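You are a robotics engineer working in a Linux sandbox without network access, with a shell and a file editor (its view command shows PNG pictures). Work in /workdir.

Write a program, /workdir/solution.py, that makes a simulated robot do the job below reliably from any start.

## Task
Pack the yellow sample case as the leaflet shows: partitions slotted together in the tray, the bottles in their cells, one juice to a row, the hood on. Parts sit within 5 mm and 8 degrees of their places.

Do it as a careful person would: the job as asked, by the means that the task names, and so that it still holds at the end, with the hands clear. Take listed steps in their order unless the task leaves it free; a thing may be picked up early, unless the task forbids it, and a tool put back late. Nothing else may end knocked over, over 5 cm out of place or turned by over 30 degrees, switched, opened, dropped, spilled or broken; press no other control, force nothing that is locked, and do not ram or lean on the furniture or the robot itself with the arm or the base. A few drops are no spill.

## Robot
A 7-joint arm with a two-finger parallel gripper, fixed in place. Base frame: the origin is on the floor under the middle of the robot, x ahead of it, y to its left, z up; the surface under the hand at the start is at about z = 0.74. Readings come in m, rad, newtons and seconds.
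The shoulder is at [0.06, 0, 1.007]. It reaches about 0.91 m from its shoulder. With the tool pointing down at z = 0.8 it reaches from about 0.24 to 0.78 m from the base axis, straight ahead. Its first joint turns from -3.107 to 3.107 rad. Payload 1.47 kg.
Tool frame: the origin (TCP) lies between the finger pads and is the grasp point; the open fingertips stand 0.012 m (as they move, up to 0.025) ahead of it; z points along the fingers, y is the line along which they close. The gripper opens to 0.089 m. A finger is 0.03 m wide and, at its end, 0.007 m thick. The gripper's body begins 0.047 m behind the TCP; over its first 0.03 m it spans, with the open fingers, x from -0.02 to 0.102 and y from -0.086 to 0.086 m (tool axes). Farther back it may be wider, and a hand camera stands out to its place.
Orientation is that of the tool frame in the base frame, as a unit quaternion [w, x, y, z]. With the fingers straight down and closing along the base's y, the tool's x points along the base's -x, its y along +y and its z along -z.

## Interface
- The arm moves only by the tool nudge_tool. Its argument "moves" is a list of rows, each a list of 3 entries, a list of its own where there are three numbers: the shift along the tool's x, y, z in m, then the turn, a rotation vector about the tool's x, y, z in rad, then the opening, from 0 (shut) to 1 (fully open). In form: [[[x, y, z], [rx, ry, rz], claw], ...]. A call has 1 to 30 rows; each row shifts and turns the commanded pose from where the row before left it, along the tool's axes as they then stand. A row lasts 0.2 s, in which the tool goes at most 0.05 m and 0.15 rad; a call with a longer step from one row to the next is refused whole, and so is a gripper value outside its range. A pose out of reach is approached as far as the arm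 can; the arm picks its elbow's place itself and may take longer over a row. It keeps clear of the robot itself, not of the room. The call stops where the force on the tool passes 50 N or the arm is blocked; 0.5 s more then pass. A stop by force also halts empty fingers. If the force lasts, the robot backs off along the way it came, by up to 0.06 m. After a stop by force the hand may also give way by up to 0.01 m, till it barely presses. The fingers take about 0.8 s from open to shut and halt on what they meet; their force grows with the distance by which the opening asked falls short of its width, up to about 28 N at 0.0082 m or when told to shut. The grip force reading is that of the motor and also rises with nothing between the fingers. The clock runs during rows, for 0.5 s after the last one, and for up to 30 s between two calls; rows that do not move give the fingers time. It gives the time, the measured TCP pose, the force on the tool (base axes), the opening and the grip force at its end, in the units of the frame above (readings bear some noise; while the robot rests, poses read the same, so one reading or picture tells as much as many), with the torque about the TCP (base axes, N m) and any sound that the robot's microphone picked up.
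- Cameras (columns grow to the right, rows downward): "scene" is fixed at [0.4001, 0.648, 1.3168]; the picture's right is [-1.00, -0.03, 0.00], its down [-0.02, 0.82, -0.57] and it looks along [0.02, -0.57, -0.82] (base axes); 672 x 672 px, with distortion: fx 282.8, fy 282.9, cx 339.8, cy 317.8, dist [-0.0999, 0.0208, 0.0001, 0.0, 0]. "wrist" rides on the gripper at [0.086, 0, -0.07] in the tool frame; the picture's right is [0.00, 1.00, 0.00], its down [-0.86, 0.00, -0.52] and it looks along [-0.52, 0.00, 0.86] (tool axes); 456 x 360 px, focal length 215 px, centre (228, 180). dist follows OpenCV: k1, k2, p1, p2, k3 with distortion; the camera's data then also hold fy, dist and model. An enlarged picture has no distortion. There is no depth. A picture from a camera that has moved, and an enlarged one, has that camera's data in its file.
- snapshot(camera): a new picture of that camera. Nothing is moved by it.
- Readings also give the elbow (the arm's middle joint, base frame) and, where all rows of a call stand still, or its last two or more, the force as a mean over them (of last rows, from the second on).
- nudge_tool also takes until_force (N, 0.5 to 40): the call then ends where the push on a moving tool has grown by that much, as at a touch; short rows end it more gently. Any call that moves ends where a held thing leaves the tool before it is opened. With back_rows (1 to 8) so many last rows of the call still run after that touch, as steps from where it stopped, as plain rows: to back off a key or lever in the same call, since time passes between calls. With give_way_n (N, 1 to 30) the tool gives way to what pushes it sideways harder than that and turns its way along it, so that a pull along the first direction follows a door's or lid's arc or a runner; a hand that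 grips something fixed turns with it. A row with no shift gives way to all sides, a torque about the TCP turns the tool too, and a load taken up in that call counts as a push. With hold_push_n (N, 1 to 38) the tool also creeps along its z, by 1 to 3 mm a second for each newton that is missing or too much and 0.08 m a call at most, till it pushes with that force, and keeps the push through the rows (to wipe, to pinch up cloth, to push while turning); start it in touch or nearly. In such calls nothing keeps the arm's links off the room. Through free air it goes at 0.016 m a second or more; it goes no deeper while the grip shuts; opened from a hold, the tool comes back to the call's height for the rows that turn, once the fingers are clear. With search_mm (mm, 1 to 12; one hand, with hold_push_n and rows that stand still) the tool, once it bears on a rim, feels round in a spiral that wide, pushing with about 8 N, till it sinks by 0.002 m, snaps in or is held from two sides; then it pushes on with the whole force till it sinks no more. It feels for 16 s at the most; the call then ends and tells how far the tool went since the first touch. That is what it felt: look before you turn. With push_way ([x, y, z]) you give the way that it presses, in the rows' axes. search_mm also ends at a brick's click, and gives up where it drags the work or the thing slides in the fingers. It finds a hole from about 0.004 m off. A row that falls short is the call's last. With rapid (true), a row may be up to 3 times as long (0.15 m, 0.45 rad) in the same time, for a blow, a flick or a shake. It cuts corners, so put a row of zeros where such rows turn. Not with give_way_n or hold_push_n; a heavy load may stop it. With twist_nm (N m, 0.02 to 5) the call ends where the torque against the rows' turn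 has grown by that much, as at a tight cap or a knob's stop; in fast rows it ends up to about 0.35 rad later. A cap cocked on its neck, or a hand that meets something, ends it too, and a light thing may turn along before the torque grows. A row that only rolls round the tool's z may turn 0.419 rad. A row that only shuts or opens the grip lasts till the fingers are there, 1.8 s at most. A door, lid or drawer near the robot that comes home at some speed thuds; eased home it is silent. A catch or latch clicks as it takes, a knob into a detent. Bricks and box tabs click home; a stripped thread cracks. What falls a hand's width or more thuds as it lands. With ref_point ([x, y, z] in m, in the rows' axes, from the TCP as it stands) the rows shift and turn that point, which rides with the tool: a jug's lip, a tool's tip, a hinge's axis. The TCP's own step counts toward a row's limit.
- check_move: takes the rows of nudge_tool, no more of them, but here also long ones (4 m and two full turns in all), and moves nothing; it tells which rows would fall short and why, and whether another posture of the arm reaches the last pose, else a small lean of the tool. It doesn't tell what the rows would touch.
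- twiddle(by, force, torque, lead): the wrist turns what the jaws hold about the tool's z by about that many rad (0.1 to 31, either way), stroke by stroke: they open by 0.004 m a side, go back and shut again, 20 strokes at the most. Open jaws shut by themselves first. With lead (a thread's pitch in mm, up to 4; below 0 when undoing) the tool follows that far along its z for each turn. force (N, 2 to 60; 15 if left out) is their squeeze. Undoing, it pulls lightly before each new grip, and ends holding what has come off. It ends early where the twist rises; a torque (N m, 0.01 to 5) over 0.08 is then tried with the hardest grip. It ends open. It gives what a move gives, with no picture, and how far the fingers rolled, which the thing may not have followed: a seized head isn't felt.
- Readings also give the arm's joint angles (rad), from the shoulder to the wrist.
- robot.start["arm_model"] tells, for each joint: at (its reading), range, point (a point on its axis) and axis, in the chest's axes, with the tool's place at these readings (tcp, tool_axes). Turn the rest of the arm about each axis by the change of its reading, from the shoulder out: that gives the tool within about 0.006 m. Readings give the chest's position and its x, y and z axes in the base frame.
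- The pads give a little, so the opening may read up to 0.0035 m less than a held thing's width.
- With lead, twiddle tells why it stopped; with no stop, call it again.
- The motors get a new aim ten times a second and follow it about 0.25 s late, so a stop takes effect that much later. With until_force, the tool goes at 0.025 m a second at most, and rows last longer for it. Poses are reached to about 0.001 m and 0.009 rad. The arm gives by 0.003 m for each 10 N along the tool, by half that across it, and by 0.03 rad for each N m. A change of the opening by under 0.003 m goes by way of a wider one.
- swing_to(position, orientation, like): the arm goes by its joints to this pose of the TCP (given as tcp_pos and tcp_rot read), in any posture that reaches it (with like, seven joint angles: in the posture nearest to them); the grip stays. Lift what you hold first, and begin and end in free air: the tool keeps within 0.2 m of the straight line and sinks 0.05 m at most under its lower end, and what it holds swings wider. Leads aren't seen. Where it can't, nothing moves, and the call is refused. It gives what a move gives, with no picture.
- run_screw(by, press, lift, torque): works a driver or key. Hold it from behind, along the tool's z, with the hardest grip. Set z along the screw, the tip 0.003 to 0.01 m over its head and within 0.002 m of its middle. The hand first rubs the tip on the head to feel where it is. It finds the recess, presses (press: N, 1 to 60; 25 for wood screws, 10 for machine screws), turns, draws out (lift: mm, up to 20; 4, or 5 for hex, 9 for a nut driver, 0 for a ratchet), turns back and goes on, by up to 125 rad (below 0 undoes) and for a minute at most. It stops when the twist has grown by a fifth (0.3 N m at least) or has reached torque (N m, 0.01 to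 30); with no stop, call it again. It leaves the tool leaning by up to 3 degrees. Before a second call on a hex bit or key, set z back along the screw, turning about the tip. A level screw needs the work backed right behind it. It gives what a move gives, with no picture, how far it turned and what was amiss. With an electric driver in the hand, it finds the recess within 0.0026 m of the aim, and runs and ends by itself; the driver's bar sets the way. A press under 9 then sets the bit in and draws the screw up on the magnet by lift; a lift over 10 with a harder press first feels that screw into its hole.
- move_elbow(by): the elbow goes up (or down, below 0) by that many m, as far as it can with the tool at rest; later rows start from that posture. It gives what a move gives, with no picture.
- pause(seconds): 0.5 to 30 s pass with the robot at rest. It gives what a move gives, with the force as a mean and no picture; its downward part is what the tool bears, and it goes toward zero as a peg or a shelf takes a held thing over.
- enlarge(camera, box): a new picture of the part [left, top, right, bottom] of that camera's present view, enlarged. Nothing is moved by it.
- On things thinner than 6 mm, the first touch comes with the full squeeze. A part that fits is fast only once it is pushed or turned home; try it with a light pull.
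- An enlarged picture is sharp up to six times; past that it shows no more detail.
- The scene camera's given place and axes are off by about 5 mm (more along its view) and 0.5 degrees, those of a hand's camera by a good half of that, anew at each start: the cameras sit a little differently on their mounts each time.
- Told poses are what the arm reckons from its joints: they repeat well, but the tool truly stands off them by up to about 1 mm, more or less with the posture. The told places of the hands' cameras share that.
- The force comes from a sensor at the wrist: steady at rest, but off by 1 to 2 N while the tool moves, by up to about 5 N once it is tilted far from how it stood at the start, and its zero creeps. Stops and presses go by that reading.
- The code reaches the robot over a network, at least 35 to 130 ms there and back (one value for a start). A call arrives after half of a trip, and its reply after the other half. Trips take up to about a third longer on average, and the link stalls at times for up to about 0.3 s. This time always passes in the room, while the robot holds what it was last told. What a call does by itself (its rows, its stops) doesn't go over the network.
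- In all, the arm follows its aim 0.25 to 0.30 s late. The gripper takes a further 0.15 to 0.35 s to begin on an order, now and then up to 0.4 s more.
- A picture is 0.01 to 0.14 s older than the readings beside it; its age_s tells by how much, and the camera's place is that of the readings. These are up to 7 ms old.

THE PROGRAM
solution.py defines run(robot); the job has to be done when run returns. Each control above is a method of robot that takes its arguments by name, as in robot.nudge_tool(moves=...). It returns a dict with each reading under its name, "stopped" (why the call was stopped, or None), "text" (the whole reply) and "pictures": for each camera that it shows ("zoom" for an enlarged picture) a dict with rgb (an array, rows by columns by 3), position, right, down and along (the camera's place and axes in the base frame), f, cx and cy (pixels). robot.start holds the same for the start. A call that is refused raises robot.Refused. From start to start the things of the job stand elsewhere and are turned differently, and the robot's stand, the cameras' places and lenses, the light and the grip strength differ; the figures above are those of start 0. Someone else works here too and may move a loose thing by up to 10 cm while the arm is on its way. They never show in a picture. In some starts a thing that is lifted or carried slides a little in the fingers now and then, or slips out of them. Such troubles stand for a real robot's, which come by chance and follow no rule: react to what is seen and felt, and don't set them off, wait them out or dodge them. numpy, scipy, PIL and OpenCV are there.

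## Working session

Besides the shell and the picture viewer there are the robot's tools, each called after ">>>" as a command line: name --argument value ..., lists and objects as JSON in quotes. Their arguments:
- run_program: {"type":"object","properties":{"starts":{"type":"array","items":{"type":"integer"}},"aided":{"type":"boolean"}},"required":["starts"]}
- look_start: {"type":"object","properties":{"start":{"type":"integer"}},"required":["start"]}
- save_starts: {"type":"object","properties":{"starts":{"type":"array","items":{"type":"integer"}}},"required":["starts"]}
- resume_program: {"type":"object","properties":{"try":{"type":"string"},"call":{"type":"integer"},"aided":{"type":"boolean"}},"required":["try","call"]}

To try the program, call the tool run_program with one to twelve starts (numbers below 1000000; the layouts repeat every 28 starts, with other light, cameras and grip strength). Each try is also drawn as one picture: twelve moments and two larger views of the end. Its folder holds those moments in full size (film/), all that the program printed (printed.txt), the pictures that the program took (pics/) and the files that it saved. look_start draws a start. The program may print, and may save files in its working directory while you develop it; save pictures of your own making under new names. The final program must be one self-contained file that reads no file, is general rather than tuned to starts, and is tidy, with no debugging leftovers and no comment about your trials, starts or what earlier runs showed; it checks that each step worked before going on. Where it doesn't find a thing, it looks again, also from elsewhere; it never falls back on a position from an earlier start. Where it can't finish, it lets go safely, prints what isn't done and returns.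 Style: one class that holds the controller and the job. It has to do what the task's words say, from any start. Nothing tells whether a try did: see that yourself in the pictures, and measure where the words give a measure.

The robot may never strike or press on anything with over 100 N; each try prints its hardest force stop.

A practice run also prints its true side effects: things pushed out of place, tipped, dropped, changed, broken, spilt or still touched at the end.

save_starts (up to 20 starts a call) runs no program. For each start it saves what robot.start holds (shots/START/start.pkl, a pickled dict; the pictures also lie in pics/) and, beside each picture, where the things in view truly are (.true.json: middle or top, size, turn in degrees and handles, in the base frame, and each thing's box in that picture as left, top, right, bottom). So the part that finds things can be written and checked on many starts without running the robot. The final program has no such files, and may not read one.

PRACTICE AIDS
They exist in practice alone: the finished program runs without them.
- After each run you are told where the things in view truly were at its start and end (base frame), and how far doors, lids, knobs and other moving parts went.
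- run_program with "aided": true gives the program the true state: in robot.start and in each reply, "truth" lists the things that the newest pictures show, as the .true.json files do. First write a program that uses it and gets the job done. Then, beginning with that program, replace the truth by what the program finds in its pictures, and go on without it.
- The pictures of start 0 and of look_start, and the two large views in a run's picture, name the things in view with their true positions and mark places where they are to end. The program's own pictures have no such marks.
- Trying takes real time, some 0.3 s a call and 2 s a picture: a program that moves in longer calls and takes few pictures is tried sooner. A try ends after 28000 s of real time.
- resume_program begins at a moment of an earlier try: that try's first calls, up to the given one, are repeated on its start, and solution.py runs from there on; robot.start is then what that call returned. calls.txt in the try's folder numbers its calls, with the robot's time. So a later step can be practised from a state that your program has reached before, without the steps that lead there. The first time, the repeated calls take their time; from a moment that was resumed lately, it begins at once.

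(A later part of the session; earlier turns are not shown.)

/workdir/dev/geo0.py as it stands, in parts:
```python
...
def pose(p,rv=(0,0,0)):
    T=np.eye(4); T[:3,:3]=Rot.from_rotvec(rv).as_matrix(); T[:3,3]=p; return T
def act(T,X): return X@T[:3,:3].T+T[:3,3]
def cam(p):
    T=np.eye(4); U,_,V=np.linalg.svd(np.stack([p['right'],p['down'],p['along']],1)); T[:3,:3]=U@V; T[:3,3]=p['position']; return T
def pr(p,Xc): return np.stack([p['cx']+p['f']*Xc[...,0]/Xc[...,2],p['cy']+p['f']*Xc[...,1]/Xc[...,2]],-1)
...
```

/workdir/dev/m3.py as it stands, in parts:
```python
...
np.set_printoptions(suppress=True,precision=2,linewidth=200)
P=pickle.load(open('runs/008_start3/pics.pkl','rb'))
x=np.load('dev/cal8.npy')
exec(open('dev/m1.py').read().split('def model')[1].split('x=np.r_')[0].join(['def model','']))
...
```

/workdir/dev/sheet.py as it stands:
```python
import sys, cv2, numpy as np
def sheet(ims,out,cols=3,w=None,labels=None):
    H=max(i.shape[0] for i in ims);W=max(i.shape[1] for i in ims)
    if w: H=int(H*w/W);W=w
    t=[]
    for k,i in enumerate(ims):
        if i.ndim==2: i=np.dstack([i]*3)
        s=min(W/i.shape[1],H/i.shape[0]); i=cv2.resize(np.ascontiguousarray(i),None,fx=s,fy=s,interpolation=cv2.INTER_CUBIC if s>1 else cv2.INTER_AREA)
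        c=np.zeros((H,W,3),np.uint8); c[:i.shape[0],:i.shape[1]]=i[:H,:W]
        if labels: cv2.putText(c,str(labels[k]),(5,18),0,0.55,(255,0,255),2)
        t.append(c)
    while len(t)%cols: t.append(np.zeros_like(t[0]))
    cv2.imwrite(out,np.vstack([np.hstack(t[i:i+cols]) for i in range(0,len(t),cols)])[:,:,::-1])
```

>>> run_program --starts '[100,101,102,103,104,105,106,107]' --aided true

```text
start 100: the program ran to its end; ended at 337 s after 275 calls; force stops 0; side effects: none; picture: runs/014_start100/film.png
truly, at the start (base frame, m): shelf tray middle [0.342, 0.495, 0.765], turned -91.0 degrees; long partition middle [0.111, 0.723, 0.786], turned -27.0 degrees; short partition middle [0.068, 0.637, 0.786], turned -27.0 degrees; short partition middle [0.089, 0.68, 0.786], turned -27.0 degrees; orange juice bottle middle [0.308, 0.738, 0.796], turned -114.0 degrees; orange juice bottle middle [0.153, 0.538, 0.796], turned -126.0 degrees; orange juice bottle middle [0.423, 0.61, 0.796], turned 104.0 degrees; apple juice bottle middle [0.42, 0.297, 0.796], turned 171.0 degrees; apple juice bottle middle [0.483, 0.368, 0.796], turned 56.0 degrees; apple juice bottle middle [0.522, 0.531, 0.796], turned 0.0 degrees; case hood middle [0.641, 0.317, 0.805], turned -29.0 degrees
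truly, at the end (base frame, m): shelf tray middle [0.341, 0.495, 0.765], turned -91.0 degrees; short partition middle [0.097, 0.678, 0.786], turned -27.0 degrees; case hood middle [0.341, 0.495, 0.824], turned 89.0 degrees; leaflet middle [0.53, 0.763, 0.873], turned -51.0 degrees; partition holder middle [0.089, 0.68, 0.752], turned -27.0 degrees
SLIP lift short partition t 104.5 rel [23.4 -0.  42.2] -> [15.1  2.3 77.2] tilt 0 4 tcp [109.4 669.4 863.2] w 0.0 9.0
SLIP lift short partition t 105.5 rel [15.1  2.3 77.2] -> [ 16.8   5.3 102. ] tilt 4 4 tcp [109.6 667.4 888.2] w 0.0 23.0
STOP stopped in row 3: the held thing left the tool; the commanded pose is now the measured one time: 105.5 | tcp_pos: [0.1096, 0.6674, 0.8882] | tcp_rot: [0.002, 0.231, 0.973, -0.008] | ft_force: [-0.3, -1.4, -5.8] | ft_torque: [0.12, -0.07, 0.02] | grip_width: 0.0 | grip_force: 23.0 | joint angles: [1.295, 0.831, 0.353, 1.087, -0.269, 1.281, -1.054] | elbow: [0.1099, 0.2448, 1.1679] | joints allow a turn about the tool's z of: [4.363, -2.094] | chest position: [0.0001, 0.0003, 1.0071] | chest axes: [[1.0, 0.0, -0.0001], [0.0, 1.0, -0.0003], [0.0001, 0.0003, 1.0]] | stopped in row 3: the held thing left the tool; the commanded pose is now the measured one
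SLIP carry short partition t 107.3 rel [ 16.8   5.3 102. ] -> [ 74.6 -48.8 139.4] tilt 4 4 tcp [173.8 631.7 925.1] w 0.0 22.7
SLIP carry short partition t 109.2 rel [ 74.6 -48.8 139.4] -> [  62.  -147.5  166.4] tilt 4 4 tcp [230.2 587.3 951.3] w 0.0 22.8
SLIP carry short partition t 111.0 rel [  62.  -147.5  166.4] -> [ -43.7 -223.1  192.2] tilt 4 4 tcp [278.3 538.2 976.3] w 0.0 22.9
SLIP carry short partition t 112.8 rel [ -43.7 -223.1  192.2] -> [-203.8 -206.4  220. ] tilt 4 4 tcp [ 318.3  486.4 1002.4] w 0.0 23.0
SLIP carry short partition t 113.5 rel [-203.8 -206.4  220. ] -> [-230.7 -193.6  224.1] tilt 4 4 tcp [ 324.4  477.2 1007.1] w 0.0 23.2
SLIP carry short partition t 115.4 rel [-230.7 -193.6  224.1] -> [-394.8 -326.8  259.6] tilt 4 4 tcp [ 486.   341.8 1042.4] w 0.0 22.7
SLIP carry short partition t 116.5 rel [-394.8 -326.8  259.6] -> [-476.8 -394.1  274.6] tilt 4 4 tcp [ 566.4  273.9 1058.9] w 0.0 22.5
LOST {'name': 'short partition', 'centre': [0.097, 0.678, 0.786], 'size': [0.092, 0.003, 0.08], 'yaw': -27.0, 'tilt': 4, 'foot_top_z': [0.746, 0.826]}
leaflet [{'name': 'leaflet', 'centre': [0.53, 0.763, 0.873], 'size': [0.42, 0.193, 0.265], 'yaw': -51.0, 'tilt': 0, 'foot_top_z': [0.74, 1.005]}] t 336.9

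start 101: the program ran to its end; ended at 404 s after 314 calls; force stops 0; side effects: none; picture: runs/014_start101/film.png
truly, at the start (base frame, m): shelf tray middle [0.299, 0.439, 0.765], turned 157.0 degrees; long partition middle [0.143, 0.729, 0.786], turned -51.0 degrees; short partition middle [0.068, 0.669, 0.786], turned -51.0 degrees; short partition middle [0.106, 0.699, 0.786], turned -51.0 degrees; orange juice bottle middle [0.205, 0.577, 0.796], turned -180.0 degrees; orange juice bottle middle [0.018, 0.611, 0.796], turned -44.0 degrees; orange juice bottle middle [0.337, 0.583, 0.796], turned 135.0 degrees; apple juice bottle middle [0.209, 0.361, 0.796], turned -105.0 degrees; apple juice bottle middle [0.081, 0.503, 0.796], turned 13.0 degrees; apple juice bottle middle [0.403, 0.286, 0.796], turned -79.0 degrees; case hood middle [0.583, 0.178, 0.805], turned -147.0 degrees; leaflet middle [0.604, 0.574, 0.873], turned -55.0 degrees
truly, at the end (base frame, m): shelf tray middle [0.303, 0.443, 0.765], turned 156.0 degrees; long partition middle [0.144, 0.73, 0.786], turned -51.0 degrees; short partition middle [0.372, 0.411, 0.803], turned -96.0 degrees; short partition middle [0.276, 0.456, 0.744], turned -114.0 degrees; orange juice bottle middle [0.28, 0.465, 0.785], turned -148.0 degrees; apple juice bottle middle [-0.046, 0.659, 0.761], turned 142.0 degrees; case hood middle [0.303, 0.443, 0.874], turned 157.0 degrees; leaflet middle [0.604, 0.574, 0.873], turned -55.0 degrees; partition holder middle [0.106, 0.699, 0.752], turned -51.0 degrees
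0.81] 19.0 -> [0.29, 0.423, 0.812] -1.0 107 tcp [301.9 438.2 939.6]
MOVED carry apple juice bottle t 360.1 [0.118, 0.528, 0.761] -38.0 -> [-0.005, 0.626, 0.761] -39.0 90 tcp [301.9 438.2 939.6]
MOVED carry short partition t 360.1 [0.366, 0.405, 0.803] -100.0 -> [0.37, 0.403, 0.801] -90.0 50 tcp [301.9 438.2 939.6]
SLIP carry case hood t 360.1 rel [-0.3 -0.2 66. ] -> [-2.1  1.9 62.6] tilt 1 3 tcp [301.9 438.2 939.6] w 0.0063 24.7
MOVED carry orange juice bottle t 360.1 [0.328, 0.395, 0.8] 86.0 -> [0.324, 0.398, 0.8] 94.0 3 tcp [301.9 438.2 939.6]
MOVED carry apple juice bottle t None [-0.005, 0.626, 0.761] -39.0 -> [-0.014, 0.634, 0.761] 142.0 90 tcp [301.9 438.2 939.6]
MOVED insert apple juice bottle t 361.1 [-0.014, 0.634, 0.761] 142.0 -> [-0.046, 0.659, 0.761] 142.0 90 tcp [302.9 438.9 934.8]
SLIP insert case hood t 361.1 rel [-2.1  1.9 62.6] -> [-1.9  1.5 58.8] tilt 3 4 tcp [302.9 438.9 934.8] w 0.0067 24.6
 try 0 0 0 F [-0.5 -0.5  6.7] [-65.  93.  -1.]
 try 1 0 0 F [-0.3 -0.3  4.4] [-55.  79.  -4.]
 try -1 0 0 F [-0.4 -0.6  7.2] [-68.  79.  -2.]
 try 0 1 0 F [-0.6 -0.2  7.4] [-70.  76.   2.]
 try 0 -1 0 F [0.7 0.3 4.5] [-77.  67.   1.]
 try 2 0 0 F [-0.1 -0.4  7.9] [-64.  77.  -4.]
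 try -2 0 0 F [-0.2 -0.3  6. ] [-79.  59.  -2.]
STOP stopped in row 2: the force on the tool changed by as much as was asked; the commanded pose now lies on the row's line, as far along as the tool got time: 397.4 | tcp_pos: [0.3016, 0.4396, 0.9328] | tcp_rot: [0.008, 0.976, -0.218, -0.004] | ft_force: [0.4, -0.8, 6.3] | ft_torque: [-0.44, 0.26, 0.04] | grip_width: 0.0059 | grip_force: 25.3 | joint angles: [0.958, 0.152, 0.115, 1.955, -0.014, 1.052, 1.518] | elbow: [0.1098, 0.0821, 1.2891] | joints allow a turn about the tool's z of: [1.571, -4.538] | chest position: [0.0002, 0.0001, 1.0069] | chest axes: [[1.0, 0.0, 0.0], [0.0, 1.0, 0.0001], [0.0, -0.0001, 1.0]] | stopped in row 2: the force on the tool changed by as much as was asked; the commanded pose now lies on the row's line, as far along as the tool got
put case hood [0.298, 0.439, 0.875] 155.0 3 F [-0.2  0.  -8.9] left 48.085295617482096
MOVED up apple juice bottle t 402.7 [0.29, 0.428, 0.813] 1.0 -> [0.293, 0.425, 0.812] 9.0 104 tcp [299.5 438.9 962. ]
MOVED up case hood t 403.7 [0.299, 0.44, 0.878] 157.0 -> [0.303, 0.443, 0.874] 157.0 12 tcp [299.6 438.6 999.1]
leaflet [{'name': 'leaflet', 'centre': [0.604, 0.574, 0.873], 'size': [0.42, 0.193, 0.265], 'yaw': -55.0, 'tilt': 0, 'foot_top_z': [0.74, 1.005]}] t 403.7

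start 102: the program ran to its end; ended at 325 s after 267 calls; force stops 0; side effects: none; picture: runs/014_start102/film.png
truly, at the start (base frame, m): shelf tray middle [0.512, 0.157, 0.765], turned -85.0 degrees; long partition middle [0.459, 0.408, 0.786], turned -87.0 degrees; short partition middle [0.363, 0.403, 0.786], turned -87.0 degrees; short partition middle [0.411, 0.405, 0.786], turned -87.0 degrees; orange juice bottle middle [0.387, 0.301, 0.796], turned -139.0 degrees; orange juice bottle middle [0.64, 0.486, 0.796], turned -117.0 degrees; orange juice bottle middle [0.495, 0.011, 0.796], turned -76.0 degrees; apple juice bottle middle [0.34, -0.132, 0.796], turned 4.0 degrees; apple juice bottle middle [0.382, 0.196, 0.796], turned 35.0 degrees; apple juice bottle middle [0.537, 0.284, 0.796], turned -115.0 degrees; case hood middle [0.597, -0.195, 0.805], turned 70.0 degrees; partition holder middle [0.409, 0.405, 0.752], turned -87.0 degrees
truly, at the end (base frame, m): shelf tray middle [0.515, 0.158, 0.765], turned -87.0 degrees; apple juice bottle middle [0.538, 0.286, 0.796], turned -120.0 degrees; case hood middle [0.515, 0.158, 0.824], turned 93.0 degrees; leaflet middle [0.786, 0.163, 0.873], turned -100.0 degrees; partition holder middle [0.411, 0.405, 0.752], turned -87.0 degrees
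SLIP carry apple juice bottle t 233.8 rel [-0.4 -1.1 62. ] -> [ 0.9  0.9 62. ] tilt 0 0 tcp [489.  205.7 947. ] w 0.0275 27.8
SLIP lift apple juice bottle t 290.8 rel [ 0.  -0.4 61.6] -> [ 0.7 -0.4 97.9] tilt 0 0 tcp [537.3 284.8 893.9] w 0.0187 2.2
SLIP lift apple juice bottle t 291.8 rel [ 0.7 -0.4 97.9] -> [ -0.6  -0.  126.9] tilt 0 0 tcp [537.5 285.2 922.9] w 0.0 21.7
STOP stopped in row 3: the held thing left the tool; the commanded pose is now the measured one time: 291.8 | tcp_pos: [0.5375, 0.2852, 0.9229] | tcp_rot: [-0.003, 0.965, 0.264, 0.005] | ft_force: [0.1, -0.8, 3.1] | ft_torque: [0.12, -0.01, 0.01] | grip_width: 0.0 | grip_force: 21.7 | joint angles: [0.4, 0.321, 0.155, 1.765, -0.054, 1.049, 0.04] | elbow: [0.187, 0.0631, 1.269] | joints allow a turn about the tool's z of: [3.142, -3.665] | chest position: [-0.0003, -0.0003, 1.007] | chest axes: [[1.0, 0.0, 0.0003], [0.0, 1.0, 0.0002], [-0.0003, -0.0002, 1.0]] | stopped in row 3: the held thing left the tool; the commanded pose is now the measured one
SLIP carry apple juice bottle t 293.6 rel [ -0.6  -0.  126.9] -> [ 98.2 -28.  168.9] tilt 0 0 tcp [520.6 184.4 964.3] w 0.0 21.4
SLIP carry apple juice bottle t 295.3 rel [ 98.2 -28.  168.9] -> [173.9  54.7 203. ] tilt 0 0 tcp [492.4 109.7 999.2] w 0.0 22.0
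SLIP carry apple juice bottle t 297.2 rel [173.9  54.7 203. ] -> [348.1 107.3 292.7] tilt 0 0 tcp [ 448.2  -67.3 1088.4] w 0.0 21.9
LOST {'name': 'apple juice bottle', 'centre': [0.538, 0.286, 0.796], 'size': [0.042, 0.042, 0.112], 'yaw': -120.0, 'tilt': 0, 'foot_top_z': [0.74, 0.852]}
SLIP carry case hood t 313.2 rel [ 0.8  0.8 66. ] -> [ 1.   0.2 68.9] tilt 0 0 tcp [513.7 157.  998.9] w 0.0061 27.4
leaflet [{'name': 'leaflet', 'centre': [0.786, 0.163, 0.873], 'size': [0.42, 0.193, 0.265], 'yaw': -100.0, 'tilt': 0, 'foot_top_z': [0.74, 1.005]}] t 324.9

start 103: the program ran to its end; ended at 351 s after 284 calls; force stops 0; side effects: none; picture: runs/014_start103/film.png
truly, at the start (base frame, m): shelf tray middle [0.42, 0.438, 0.765], turned -54.0 degrees; long partition middle [0.164, 0.671, 0.786], turned -37.0 degrees; short partition middle [0.105, 0.595, 0.786], turned -37.0 degrees; short partition middle [0.134, 0.633, 0.786], turned -37.0 degrees; orange juice bottle middle [0.199, 0.551, 0.796], turned 21.0 degrees; orange juice bottle middle [0.518, 0.289, 0.796], turned 163.0 degrees; orange juice bottle middle [0.273, 0.668, 0.796], turned -125.0 degrees; apple juice bottle middle [0.276, 0.425, 0.796], turned -102.0 degrees; apple juice bottle middle [0.347, 0.288, 0.796], turned 133.0 degrees; apple juice bottle middle [0.507, 0.499, 0.796], turned 33.0 degrees; case hood middle [0.625, 0.171, 0.805], turned 175.0 degrees; leaflet middle [0.672, 0.553, 0.873], turned -45.0 degrees
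truly, at the end (base frame, m): shelf tray middle [0.42, 0.438, 0.765], turned -54.0 degrees; case hood middle [0.42, 0.438, 0.824], turned -54.0 degrees; leaflet middle [0.672, 0.553, 0.873], turned -45.0 degrees; partition holder middle [0.135, 0.633, 0.752], turned -37.0 degrees
SLIP carry long partition t 38.2 rel [ 0.5  0.3 42.3] -> [-0.2  0.2 47.3] tilt 0 0 tcp [420.6 438.1 878.3] w 0.0028 25.2
SLIP carry apple juice bottle t 231.6 rel [ 0.2 -0.4 62.3] -> [-0.3 -1.6 63.8] tilt 0 3 tcp [327.7 447.7 999.8] w 0.0285 14.5
put apple juice bottle [0.373, 0.462, 0.803] -40.0 2 F [0.  0.1 0. ] left 3.49391843153235
SLIP carry case hood t 338.2 rel [ 0.6 -0.1 65.8] -> [ 1.2  0.  72.2] tilt 0 0 tcp [456.9 408.  999.2] w 0.0059 26.7
leaflet [{'name': 'leaflet', 'centre': [0.672, 0.553, 0.873], 'size': [0.42, 0.193, 0.265], 'yaw': -45.0, 'tilt': 0, 'foot_top_z': [0.74, 1.005]}] t 350.9

start 104: the program crashed; ended at 266 s after 213 calls; force stops 0; side effects: none; picture: runs/014_start104/film.png
truly, at the start (base frame, m): shelf tray middle [0.253, 0.65, 0.765], turned -52.0 degrees; long partition middle [0.121, 0.641, 0.786], turned -35.0 degrees; short partition middle [0.067, 0.562, 0.786], turned -35.0 degrees; short partition middle [0.094, 0.601, 0.786], turned -35.0 degrees; orange juice bottle middle [0.024, 0.484, 0.796], turned 99.0 degrees; orange juice bottle middle [0.324, 0.347, 0.796], turned -110.0 degrees; orange juice bottle middle [0.285, 0.454, 0.796], turned -36.0 degrees; apple juice bottle middle [0.139, 0.423, 0.796], turned 6.0 degrees; apple juice bottle middle [0.35, 0.25, 0.796], turned 147.0 degrees; apple juice bottle middle [0.443, 0.409, 0.796], turned 117.0 degrees; case hood middle [0.66, 0.225, 0.805], turned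 133.0 degrees; leaflet middle [0.536, 0.654, 0.873], turned -54.0 degrees
truly, at the end (base frame, m): shelf tray middle [0.253, 0.651, 0.765], turned -51.0 degrees; long partition middle [0.252, 0.651, 0.783], turned -51.0 degrees; short partition middle [0.237, 0.67, 0.783], turned -141.0 degrees; short partition middle [0.267, 0.632, 0.783], turned -141.0 degrees; orange juice bottle middle [0.24, 0.701, 0.799], turned 135.0 degrees; orange juice bottle middle [0.272, 0.667, 0.799], turned -37.0 degrees; orange juice bottle middle [0.301, 0.629, 0.799], turned 29.0 degrees; apple juice bottle middle [0.204, 0.673, 0.799], turned 55.0 degrees; apple juice bottle middle [0.284, 0.281, 0.761], turned 65.0 degrees; apple juice bottle middle [0.443, 0.409, 0.796], turned 117.0 degrees; case hood middle [0.66, 0.225, 0.805], turned 133.0 degrees; leaflet middle [0.536, 0.654, 0.873], turned -54.0 degrees; partition holder middle [0.094, 0.602, 0.752], turned -35.0 degrees
, 0.347, -0.288, 1.574, -0.867] | elbow: [0.1328, 0.2821, 1.0674] | out of reach, approached as far as the arm can: row 2 (row 2: the arm is stretched; short by 0.011 m and 0.0 rad) | joints allow a turn about the tool's z of: [4.014, -2.269] | chest position: [0.0001, -0.0001, 1.0071] | chest axes: [[1.0, 0.0, 0.0], [0.0, 1.0, 0.0], [0.0, 0.0, 1.0]]
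SLIP lift apple juice bottle t 262.7 rel [-0.3 -0.2 62.3] -> [-31.2 -68.  238.2] tilt 0 90 tcp [350.7 249.5 999.5] w 0.0 21.1
STOP stopped in row 1: the held thing left the tool; the commanded pose is now the measured one time: 263.4 | tcp_pos: [0.3504, 0.2507, 0.9991] | tcp_rot: [-0.001, 0.936, 0.351, 0.001] | ft_force: [-0.1, 0.6, -0.2] | ft_torque: [-0.02, 0.01, 0.0] | grip_width: 0.0 | grip_force: 22.3 | joint angles: [0.597, -0.316, 0.103, 2.267, 0.033, 1.185, -0.035] | elbow: [0.0231, -0.019, 1.302] | joints allow a turn about the tool's z of: [3.665, -3.142] | chest position: [0.0002, 0.0002, 1.0071] | chest axes: [[1.0, 0.0001, -0.0001], [-0.0001, 1.0, -0.0003], [0.0001, 0.0003, 1.0]] | stopped in row 1: the held thing left the tool; the commanded pose is now the measured one
SLIP carry apple juice bottle t 265.4 rel [-31.2 -68.  238.2] -> [-180.4   -2.3  295.2] tilt 90 90 tcp [ 312.4  459.1 1056.2] w 0.0 22.1
Traceback (most recent call last):
  File "solution.py", line 164, in run
    if G is not None: put(k,G,at(x,y,0.799),0,0.080,S2)
                      ~~~^^^^^^^^^^^^^^^^^^^^^^^^^^^^^^
  File "solution.py", line 136, in put
    a.travel(over(plan())); a.look(tag='over'); H=plan(); a.line(pose([0,0,rim+0.006])@H,depth=0.08); a.look(tag='hover '+k['name']); H=plan()
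                                                          ~~~~~~^^^^^^^^^^^^^^^^^^^^^^^^^^^^^^^^^^^^
  File "solution.py", line 54, in line
    return s.follow(path,**kw)
           ~~~~~~~~^^^^^^^^^^^
  File "solution.py", line 99, in follow
    r=Arm.follow(s,path[i:i+6],**kw)
  File "solution.py", line 43, in follow
    r=s.r.nudge_tool(moves=rows[i:i+30],**kw); s.take(r)
Refused: row 5 steps farther than a row can; nothing moved

start 105: the program ran to its end; ended at 341 s after 269 calls; force stops 0; side effects: none; picture: runs/014_start105/film.png
truly, at the start (base frame, m): shelf tray middle [0.533, 0.139, 0.765], turned -180.0 degrees; long partition middle [0.605, 0.425, 0.786], turned -118.0 degrees; short partition middle [0.521, 0.47, 0.786], turned -118.0 degrees; short partition middle [0.563, 0.448, 0.786], turned -118.0 degrees; orange juice bottle middle [0.455, 0.602, 0.796], turned -75.0 degrees; orange juice bottle middle [0.518, 0.329, 0.796], turned -24.0 degrees; orange juice bottle middle [0.539, 0.562, 0.796], turned 69.0 degrees; apple juice bottle middle [0.677, 0.071, 0.796], turned -36.0 degrees; apple juice bottle middle [0.661, 0.256, 0.796], turned 31.0 degrees; apple juice bottle middle [0.442, 0.036, 0.796], turned -50.0 degrees; case hood middle [0.591, -0.114, 0.805], turned -64.0 degrees; partition holder middle [0.562, 0.449, 0.752], turned -118.0 degrees
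truly, at the end (base frame, m): shelf tray middle [0.533, 0.139, 0.765], turned 179.0 degrees; case hood middle [0.534, 0.139, 0.824], turned -1.0 degrees; leaflet middle [0.888, 0.172, 0.873], turned -79.0 degrees; partition holder middle [0.565, 0.447, 0.752], turned -118.0 degrees
leaflet [{'name': 'leaflet', 'centre': [0.888, 0.172, 0.873], 'size': [0.42, 0.193, 0.265], 'yaw': -79.0, 'tilt': 0, 'foot_top_z': [0.74, 1.005]}] t 341.0

start 106: the program ran to its end; ended at 292 s after 239 calls; force stops 0; side effects: none; picture: runs/014_start106/film.png
truly, at the start (base frame, m): shelf tray middle [0.207, 0.586, 0.765], turned 53.0 degrees; long partition middle [0.093, 0.732, 0.786], turned -58.0 degrees; short partition middle [0.011, 0.68, 0.786], turned -58.0 degrees; short partition middle [0.052, 0.706, 0.786], turned -58.0 degrees; orange juice bottle middle [0.382, 0.613, 0.796], turned -128.0 degrees; orange juice bottle middle [0.178, 0.748, 0.796], turned -68.0 degrees; orange juice bottle middle [0.447, 0.482, 0.796], turned 133.0 degrees; apple juice bottle middle [0.277, 0.406, 0.796], turned -166.0 degrees; apple juice bottle middle [0.363, 0.458, 0.796], turned -61.0 degrees; apple juice bottle middle [0.401, 0.535, 0.796], turned 171.0 degrees; case hood middle [0.563, 0.342, 0.805], turned -81.0 degrees; leaflet middle [0.467, 0.748, 0.873], turned -48.0 degrees; partition holder middle [0.051, 0.705, 0.752], turned -58.0 degrees
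truly, at the end (base frame, m): shelf tray middle [0.205, 0.585, 0.765], turned 54.0 degrees; short partition middle [0.013, 0.677, 0.786], turned -58.0 degrees; orange juice bottle middle [0.38, 0.614, 0.796], turned -129.0 degrees; apple juice bottle middle [0.416, 0.58, 0.761], turned 173.0 degrees; case hood middle [0.204, 0.586, 0.824], turned -126.0 degrees; partition holder middle [0.051, 0.706, 0.752], turned -58.0 degrees; leaflet middle [0.468, 0.749, 0.873], turned -48.0 degrees
: the held thing left the tool; the commanded pose is now the measured one
SLIP carry orange juice bottle t 120.2 rel [ -1.9   4.  145.8] -> [124.1 131.8 189.6] tilt 0 0 tcp [206.9 583.5 986.1] w 0.0 19.6
SLIP carry orange juice bottle t 121.2 rel [124.1 131.8 189.6] -> [175.4 154.7 204. ] tilt 0 0 tcp [ 156.9  563.5 1000.6] w 0.0 19.7
SLIP carry orange juice bottle t 123.1 rel [175.4 154.7 204. ] -> [326.8 284.3 281.5] tilt 0 0 tcp [ -37.5  517.  1077.3] w 0.0 19.8
SLIP carry orange juice bottle t 124.0 rel [326.8 284.3 281.5] -> [352.6 306.8 293.6] tilt 0 0 tcp [ -70.2  508.9 1090.3] w 0.0 19.5
LOST {'name': 'orange juice bottle', 'centre': [0.385, 0.613, 0.796], 'size': [0.042, 0.042, 0.112], 'yaw': -127.0, 'tilt': 0, 'foot_top_z': [0.74, 0.852]}
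SLIP lift apple juice bottle t 201.6 rel [-0.3  0.  62.4] -> [ 0.5 -0.3 65.4] tilt 0 0 tcp [277.2 405.4 893.4] w 0.0275 15.2
SLIP lift apple juice bottle t 259.5 rel [ 0.4 -0.3 61.5] -> [ 20.8 -17.8 200.4] tilt 0 21 tcp [400.2 534.6 999.3] w 0.0 20.5
SLIP carry apple juice bottle t 260.3 rel [ 20.8 -17.8 200.4] -> [ 30.7 -14.3 201.6] tilt 21 27 tcp [398.7 535.4 999.6] w 0.0 22.6
STOP stopped in row 2: the held thing left the tool; the commanded pose is now the measured one time: 260.3 | tcp_pos: [0.3987, 0.5354, 0.9996] | tcp_rot: [-0.001, 0.875, 0.484, -0.002] | ft_force: [-0.9, 0.3, -0.5] | ft_torque: [-0.03, -0.09, -0.02] | grip_width: 0.0 | grip_force: 22.6 | joint angles: [0.878, 0.604, 0.202, 1.121, -0.112, 1.429, 0.052] | elbow: [0.185, 0.1671, 1.219] | joints allow a turn about the tool's z of: [3.142, -3.316] | chest position: [-0.0002, 0.0, 1.0071] | chest axes: [[1.0, 0.0, 0.0001], [0.0, 1.0, 0.0], [-0.0001, 0.0, 1.0]] | stopped in row 2: the held thing left the tool; the commanded pose is now the measured one
SLIP carry apple juice bottle t None rel [ 30.7 -14.3 201.6] -> [ 33.5 -13.7 201.6] tilt 27 29 tcp [398.7 535.4 999.6] w 0.0 22.6
MOVED carry orange juice bottle t 262.0 [0.385, 0.614, 0.796] -126.0 -> [0.38, 0.614, 0.796] -129.0 0 tcp [ 246.2  573.5 1086.4]
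SLIP carry apple juice bottle t 262.0 rel [ 33.5 -13.7 201.6] -> [104.4 133.7 325.6] tilt 29 90 tcp [ 246.2  573.5 1086.4] w 0.0 22.6
LOST {'name': 'apple juice bottle', 'centre': [0.416, 0.58, 0.761], 'size': [0.042, 0.042, 0.112], 'yaw': 173.0, 'tilt': 90, 'foot_top_z': [0.735, 0.787]}
leaflet [{'name': 'leaflet', 'centre': [0.468, 0.749, 0.873], 'size': [0.42, 0.193, 0.265], 'yaw': -48.0, 'tilt': 0, 'foot_top_z': [0.74, 1.005]}] t 292.2

start 107: the program ran to its end; ended at 344 s after 277 calls; force stops 0; side effects: none; picture: runs/014_start107/film.png
truly, at the start (base frame, m): shelf tray middle [0.568, 0.236, 0.765], turned 51.0 degrees; long partition middle [0.504, 0.541, 0.786], turned -53.0 degrees; short partition middle [0.428, 0.483, 0.786], turned -53.0 degrees; short partition middle [0.466, 0.512, 0.786], turned -53.0 degrees; orange juice bottle middle [0.473, 0.097, 0.796], turned -157.0 degrees; orange juice bottle middle [0.549, 0.39, 0.796], turned 130.0 degrees; orange juice bottle middle [0.651, 0.508, 0.796], turned 117.0 degrees; apple juice bottle middle [0.389, 0.08, 0.796], turned -110.0 degrees; apple juice bottle middle [0.631, 0.369, 0.796], turned 168.0 degrees; apple juice bottle middle [0.414, 0.264, 0.796], turned -96.0 degrees; case hood middle [0.55, -0.046, 0.805], turned 178.0 degrees; partition holder middle [0.465, 0.512, 0.752], turned -53.0 degrees
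truly, at the end (base frame, m): shelf tray middle [0.569, 0.236, 0.765], turned 51.0 degrees; case hood middle [0.568, 0.235, 0.824], turned -129.0 degrees; leaflet middle [0.829, 0.295, 0.873], turned -97.0 degrees; partition holder middle [0.467, 0.512, 0.752], turned -52.0 degrees
leaflet [{'name': 'leaflet', 'centre': [0.829, 0.295, 0.873], 'size': [0.42, 0.193, 0.265], 'yaw': -97.0, 'tilt': 0, 'foot_top_z': [0.74, 1.005]}] t 344.3
```

```bash
cd /workdir; for s in 101 104 106; do echo == $s; grep -v "^SLIP carry.*w 0.0 " runs/014_start$s/printed.txt | cut -c1-170 | head -14; done
```

```text
== 101
SLIP lift long partition t 34.5 rel [-8.2  0.1 43.5] -> [-14.    0.6  76.9] tilt 0 0 tcp [142.4 728.8 864.2] w 0.0 20.5
SLIP lift long partition t 35.4 rel [-14.    0.6  76.9] -> [-15.4   0.3  79.5] tilt 0 0 tcp [142.  729.5 867. ] w 0.0 21.0
STOP stopped in row 2: the held thing left the tool; the commanded pose is now the measured one time: 35.4 | tcp_pos: [0.142, 0.7295, 0.867] | tcp_rot: [-0.08, 0.427, 0.9
LOST {'name': 'long partition', 'centre': [0.143, 0.729, 0.786], 'size': [0.15, 0.003, 0.08], 'yaw': -51.0, 'tilt': 0, 'foot_top_z': [0.746, 0.826]}
SLIP carry short partition t 70.4 rel [23.9 -0.3 42.9] -> [22.5 -0.1 46.8] tilt 0 3 tcp [233.3 528.5 997.8] w 0.003 21.9
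SLIP carry short partition t 74.4 rel [22.5 -0.1 46.8] -> [21.1 -0.7 49.9] tilt 3 6 tcp [312.5 409.3 883.9] w 0.003 21.6
SLIP insert short partition t 80.2 rel [21.1 -0.7 49.9] -> [19.7 -0.6 50. ] tilt 6 9 tcp [312.6 410.8 873. ] w 0.003 22.5
STOP stopped in row 3: the force on the tool changed by as much as was asked; the commanded pose now lies on the row's line, as far along as the tool got time: 80.2 | tcp
put short partition [0.32, 0.429, 0.824] -113.0 9 F [ 0.2  0.2 -0.1] left 40.53439335239894
SLIP insert short partition t 109.2 rel [23.6 -0.5 41.6] -> [22.6 -0.1 43.2] tilt 0 4 tcp [268.  426.4 870.3] w 0.003 22.1
 try 0 0 0 F [-0.6  0.2  2.8] [-8.  7.  1.]
put short partition [0.278, 0.448, 0.785] -114.0 2 F [0.  0.4 0. ] left 3.276096901101755
MOVED up short partition t 122.3 [0.276, 0.448, 0.783] -114.0 -> [0.299, 0.438, 0.776] -114.0 35 tcp [269.9 427.5 857.7]
MOVED up short partition t None [0.322, 0.43, 0.804] -111.0 -> [0.333, 0.424, 0.8] -86.0 58 tcp [269.9 427.5 857.7]
== 104
STOP None time: 137.8 | tcp_pos: [0.2418, 0.6971, 0.9458] | tcp_rot: [-0.007, 0.442, 0.896, 0.042] | ft_force: [0.3, -0.4, -1.0] | ft_torque: [0.04, 0.04, 0.0] | grip_wid
STOP None time: 143.2 | tcp_pos: [0.2412, 0.6955, 0.9174] | tcp_rot: [-0.005, 0.438, 0.898, 0.025] | ft_force: [0.8, 0.0, -1.1] | ft_torque: [0.0, 0.11, 0.0] | grip_width
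STOP None time: 144.0 | tcp_pos: [0.2412, 0.6956, 0.9137] | tcp_rot: [-0.005, 0.438, 0.898, 0.024] | ft_force: [0.2, 0.1, -1.1] | ft_torque: [-0.02, 0.03, 0.0] | grip_wid
STOP None time: 145.0 | tcp_pos: [0.2414, 0.6954, 0.9009] | tcp_rot: [-0.003, 0.438, 0.899, 0.018] | ft_force: [0.5, -0.3, -0.7] | ft_torque: [0.03, 0.06, -0.01] | grip_w
put orange juice bottle [0.242, 0.697, 0.839] 133.0 2 F [0.2 0.1 0.4] left 40.00109804595364
STOP None time: 148.5 | tcp_pos: [0.2406, 0.6931, 0.912] | tcp_rot: [-0.002, 0.438, 0.899, 0.019] | ft_force: [1.0, -0.1, 0.7] | ft_torque: [0.02, 0.14, -0.01] | grip_wid
SLIP lift apple juice bottle t 262.7 rel [-0.3 -0.2 62.3] -> [-31.2 -68.  238.2] tilt 0 90 tcp [350.7 249.5 999.5] w 0.0 21.1
STOP stopped in row 1: the held thing left the tool; the commanded pose is now the measured one time: 263.4 | tcp_pos: [0.3504, 0.2507, 0.9991] | tcp_rot: [-0.001, 0.936,
Traceback (most recent call last):
  File "solution.py", line 164, in run
== 106
STOP stopped in row 3: the force on the tool changed by as much as was asked; the commanded pose now lies on the row's line, as far along as the tool got time: 44.5 | tcp
SLIP lift short partition t 63.7 rel [23.2  0.1 43.2] -> [19.2 -0.5 77.9] tilt 0 0 tcp [ 23.6 660.7 863.8] w 0.0 22.9
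STOP stopped in row 2: the held thing left the tool; the commanded pose is now the measured one time: 64.5 | tcp_pos: [0.0239, 0.661, 0.865] | tcp_rot: [-0.002, 0.486, 0.
LOST {'name': 'short partition', 'centre': [0.013, 0.677, 0.786], 'size': [0.092, 0.003, 0.08], 'yaw': -58.0, 'tilt': 0, 'foot_top_z': [0.746, 0.826]}
MOVED carry long partition t 91.4 [0.208, 0.586, 0.826] -127.0 -> [0.205, 0.583, 0.783] -127.0 0 tcp [241.1 594.1 879.3]
MOVED carry shelf tray t 91.4 [0.208, 0.588, 0.765] 54.0 -> [0.206, 0.584, 0.765] 54.0 0 tcp [241.1 594.1 879.3]
SLIP lift orange juice bottle t 117.0 rel [ 0.7  0.5 60.9] -> [ 2.1  2.4 97.3] tilt 0 1 tcp [381.1 612.9 893.3] w 0.0269 1.2
SLIP lift orange juice bottle t 118.2 rel [ 2.1  2.4 97.3] -> [ -1.9   4.  145.8] tilt 1 0 tcp [381.  613.7 941.8] w 0.0 20.0
STOP stopped in row 3: the held thing left the tool; the commanded pose is now the measured one time: 118.2 | tcp_pos: [0.381, 0.6137, 0.9418] | tcp_rot: [-0.006, 0.857, 
LOST {'name': 'orange juice bottle', 'centre': [0.385, 0.613, 0.796], 'size': [0.042, 0.042, 0.112], 'yaw': -127.0, 'tilt': 0, 'foot_top_z': [0.74, 0.852]}
SLIP lift apple juice bottle t 201.6 rel [-0.3  0.  62.4] -> [ 0.5 -0.3 65.4] tilt 0 0 tcp [277.2 405.4 893.4] w 0.0275 15.2
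SLIP lift apple juice bottle t 259.5 rel [ 0.4 -0.3 61.5] -> [ 20.8 -17.8 200.4] tilt 0 21 tcp [400.2 534.6 999.3] w 0.0 20.5
STOP stopped in row 2: the held thing left the tool; the commanded pose is now the measured one time: 260.3 | tcp_pos: [0.3987, 0.5354, 0.9996] | tcp_rot: [-0.001, 0.875,
MOVED carry orange juice bottle t 262.0 [0.385, 0.614, 0.796] -126.0 -> [0.38, 0.614, 0.796] -129.0 0 tcp [ 246.2  573.5 1086.4]
```

```bash
cd /workdir; cat > /tmp/a.py <<'E'
import sys; sys.path.insert(0,'dev')
from sheet import *; import pickle, json
ims=[]
for s in (100,102,104,106):
    P=pickle.load(open(f'runs/014_start{s}/pics.pkl','rb')); ims+=[p['rgb'] for p in P if p['tag']=='survey']
sheet(ims,'/tmp/s.png',3)
for s in range(28):
    S=pickle.load(open(f'shots/{s}/start.pkl','rb')); p=S['tcp_pos']
    T=json.load(open(f'shots/{s}/pics/000_scene.true.json'))['things']; az=[np.degrees(np.arctan2(t['centre'][1],t['centre'][0]-.06)) for t in T]
    a=np.degrees(np.arctan2(p[1],p[0]-.06)); print(s,'%.0f r%.2f z%.2f [%.0f %.0f]'%(a,np.hypot(p[1],p[0]-.06),p[2],min(az)-a,max(az)-a),end='; ')
E
python /tmp/a.py
```

```text
0 20 r0.40 z1.05 [-37 39]; 1 57 r0.38 z1.06 [-30 29]; 2 82 r0.40 z1.10 [-53 7]; 3 9 r0.40 z1.04 [-30 43]; 4 25 r0.37 z1.05 [-4 71]; 5 35 r0.46 z1.05 [-17 60]; 6 18 r0.41 z1.03 [-46 35]; 7 12 r0.41 z1.07 [11 80]; 8 37 r0.46 z1.07 [-54 22]; 9 85 r0.43 z1.05 [-56 16]; 10 -4 r0.44 z1.04 [-24 60]; 11 21 r0.36 z1.07 [12 71]; 12 33 r0.43 z1.02 [-15 61]; 13 25 r0.36 z1.04 [-7 64]; 14 -23 r0.41 z1.05 [2 77]; 15 32 r0.41 z1.07 [3 61]; 16 96 r0.48 z1.07 [-68 -7]; 17 64 r0.48 z1.03 [-46 29]; 18 -8 r0.40 z0.99 [-17 61]; 19 45 r0.49 z1.03 [-29 40]; 20 18 r0.33 z1.10 [3 76]; 21 37 r0.47 z1.03 [-49 20]; 22 87 r0.47 z1.06 [-53 7]; 23 -15 r0.40 z1.06 [10 68]; 24 28 r0.35 z1.08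 [-20 51]; 25 15 r0.37 z1.01 [-27 39]; 26 11 r0.43 z1.06 [-1 77]; 27 73 r0.41 z1.08 [-48 20]; 
```

View /tmp/s.png

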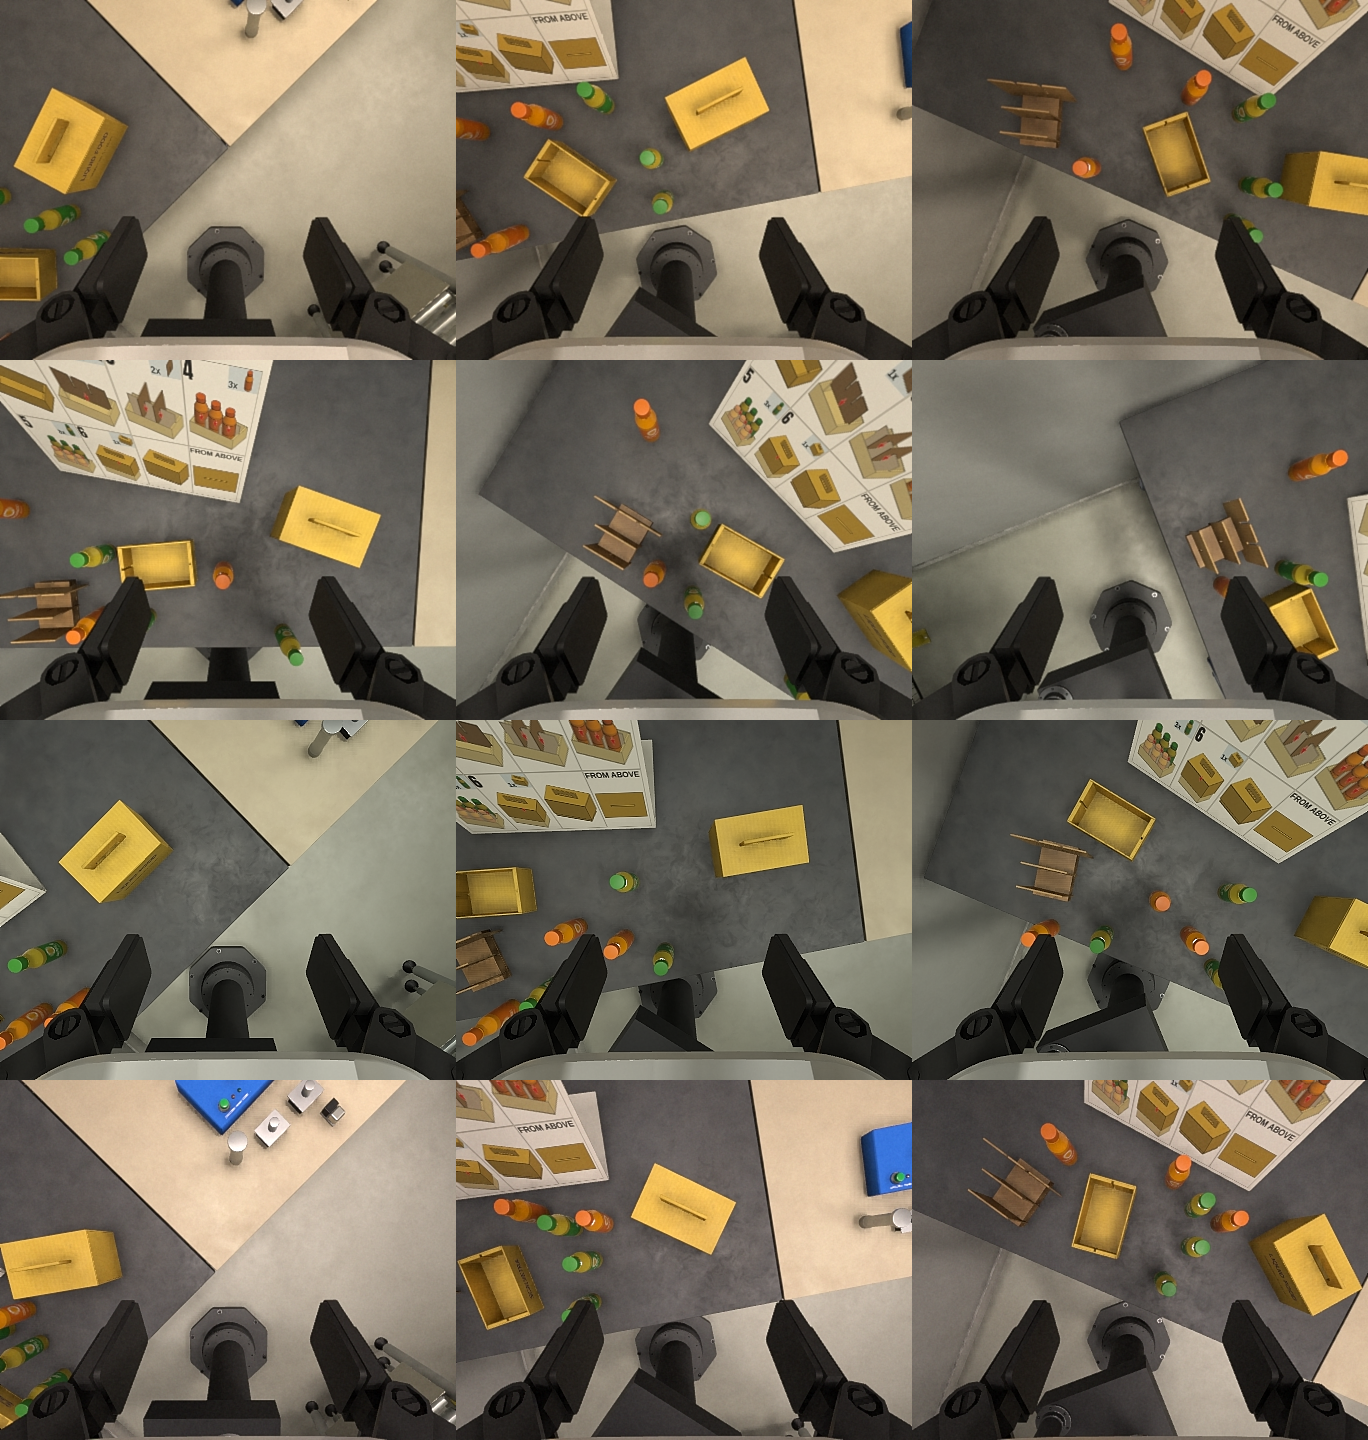

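```bash
cd /workdir; cat > /tmp/a.py <<'E'
import sys; sys.path.insert(0,'dev')
from geo0 import *; from sheet import *; import pickle
P=pickle.load(open('runs/008_start3/pics.pkl','rb')); x=np.load('dev/cal8.npy'); print(x)
mount=pose(x[4:7]*1e-3,x[7:10]*1e-3)
def rectify(p,O,U,V,us,vs,k=5):
    C=np.linalg.inv(cam(p)@mount); u,v=np.meshgrid(np.arange(*us,1/k),np.arange(*vs,1/k)[::-1])
    X=O+(u[...,None]*U+v[...,None]*V)*1e-3; q=pr(p,act(C,X))-.5
    im=cv2.remap(p['rgb'],q[...,0].astype('f4'),q[...,1].astype('f4'),cv2.INTER_CUBIC)
    for a in range(-200,300,10):
        if us[0]<a<us[1]: c=int((a-us[0])*k); im[::6,c]=(0,255,255); cv2.putText(im,str(a),(c-8,im.shape[0]-4),0,.35,(255,255,255))
        if vs[0]<a<vs[1]: r=int((vs[1]-a)*k); im[r,::6]=(0,255,255); cv2.putText(im,str(a),(0,r),0,.35,(255,255,255))
    return im
def near(p,name,k=0):
    c=[t for t in p['truth'] if name in t['name']]; return sorted(c,key=lambda t:np.linalg.norm(np.array(t['centre'])-p['tcp']))[k]
ims=[]
for i,name,k in ((20,'orange',0),(20,'orange',1),(23,'apple',0)):
    p=P[i]; t=near(p,name,k); O=np.r_[t['centre'][:2],.74]; d=O-p['position']; print(d); U=np.cross(d,[0,0,1]); U/=np.linalg.norm(U)
    ims.append(rectify(p,O,U,np.array([0,0,1.]),(-35,35),(-20,130)))
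p=P[16]; t=near(p,'hood'); w=np.radians(t['yaw']); U=np.array([np.cos(w),np.sin(w),0]); N=np.array([-U[1],U[0],0]); O=np.r_[t['centre'][:2],.74]; N*=np.sign(N@(p['position']-O))
a=rectify(p,O+N*.003,U,np.array([0,0,1.]),(-60,60),(90,140)); b=rectify(p,O+N*.054,U,np.array([0,0,1.]),(-90,30),(10,110)); ims.append(np.vstack([a,b]))
cv2.imwrite('/tmp/s.png',np.hstack(ims)[...,::-1])
E
python /tmp/a.py
```

```text
[ 0.457484    0.20819271  0.73936583 -3.12681692 -2.93896344  0.79876099
  3.56048318  0.89499782  2.46202364  0.62481143 78.89443175 49.8054217
 70.23182714 46.45630439  2.13826866 75.64111382]
[ 0.1112  0.1747 -0.1771]
[ 0.2332  0.0457 -0.1771]
[ 0.1792  0.1047 -0.1761]
```

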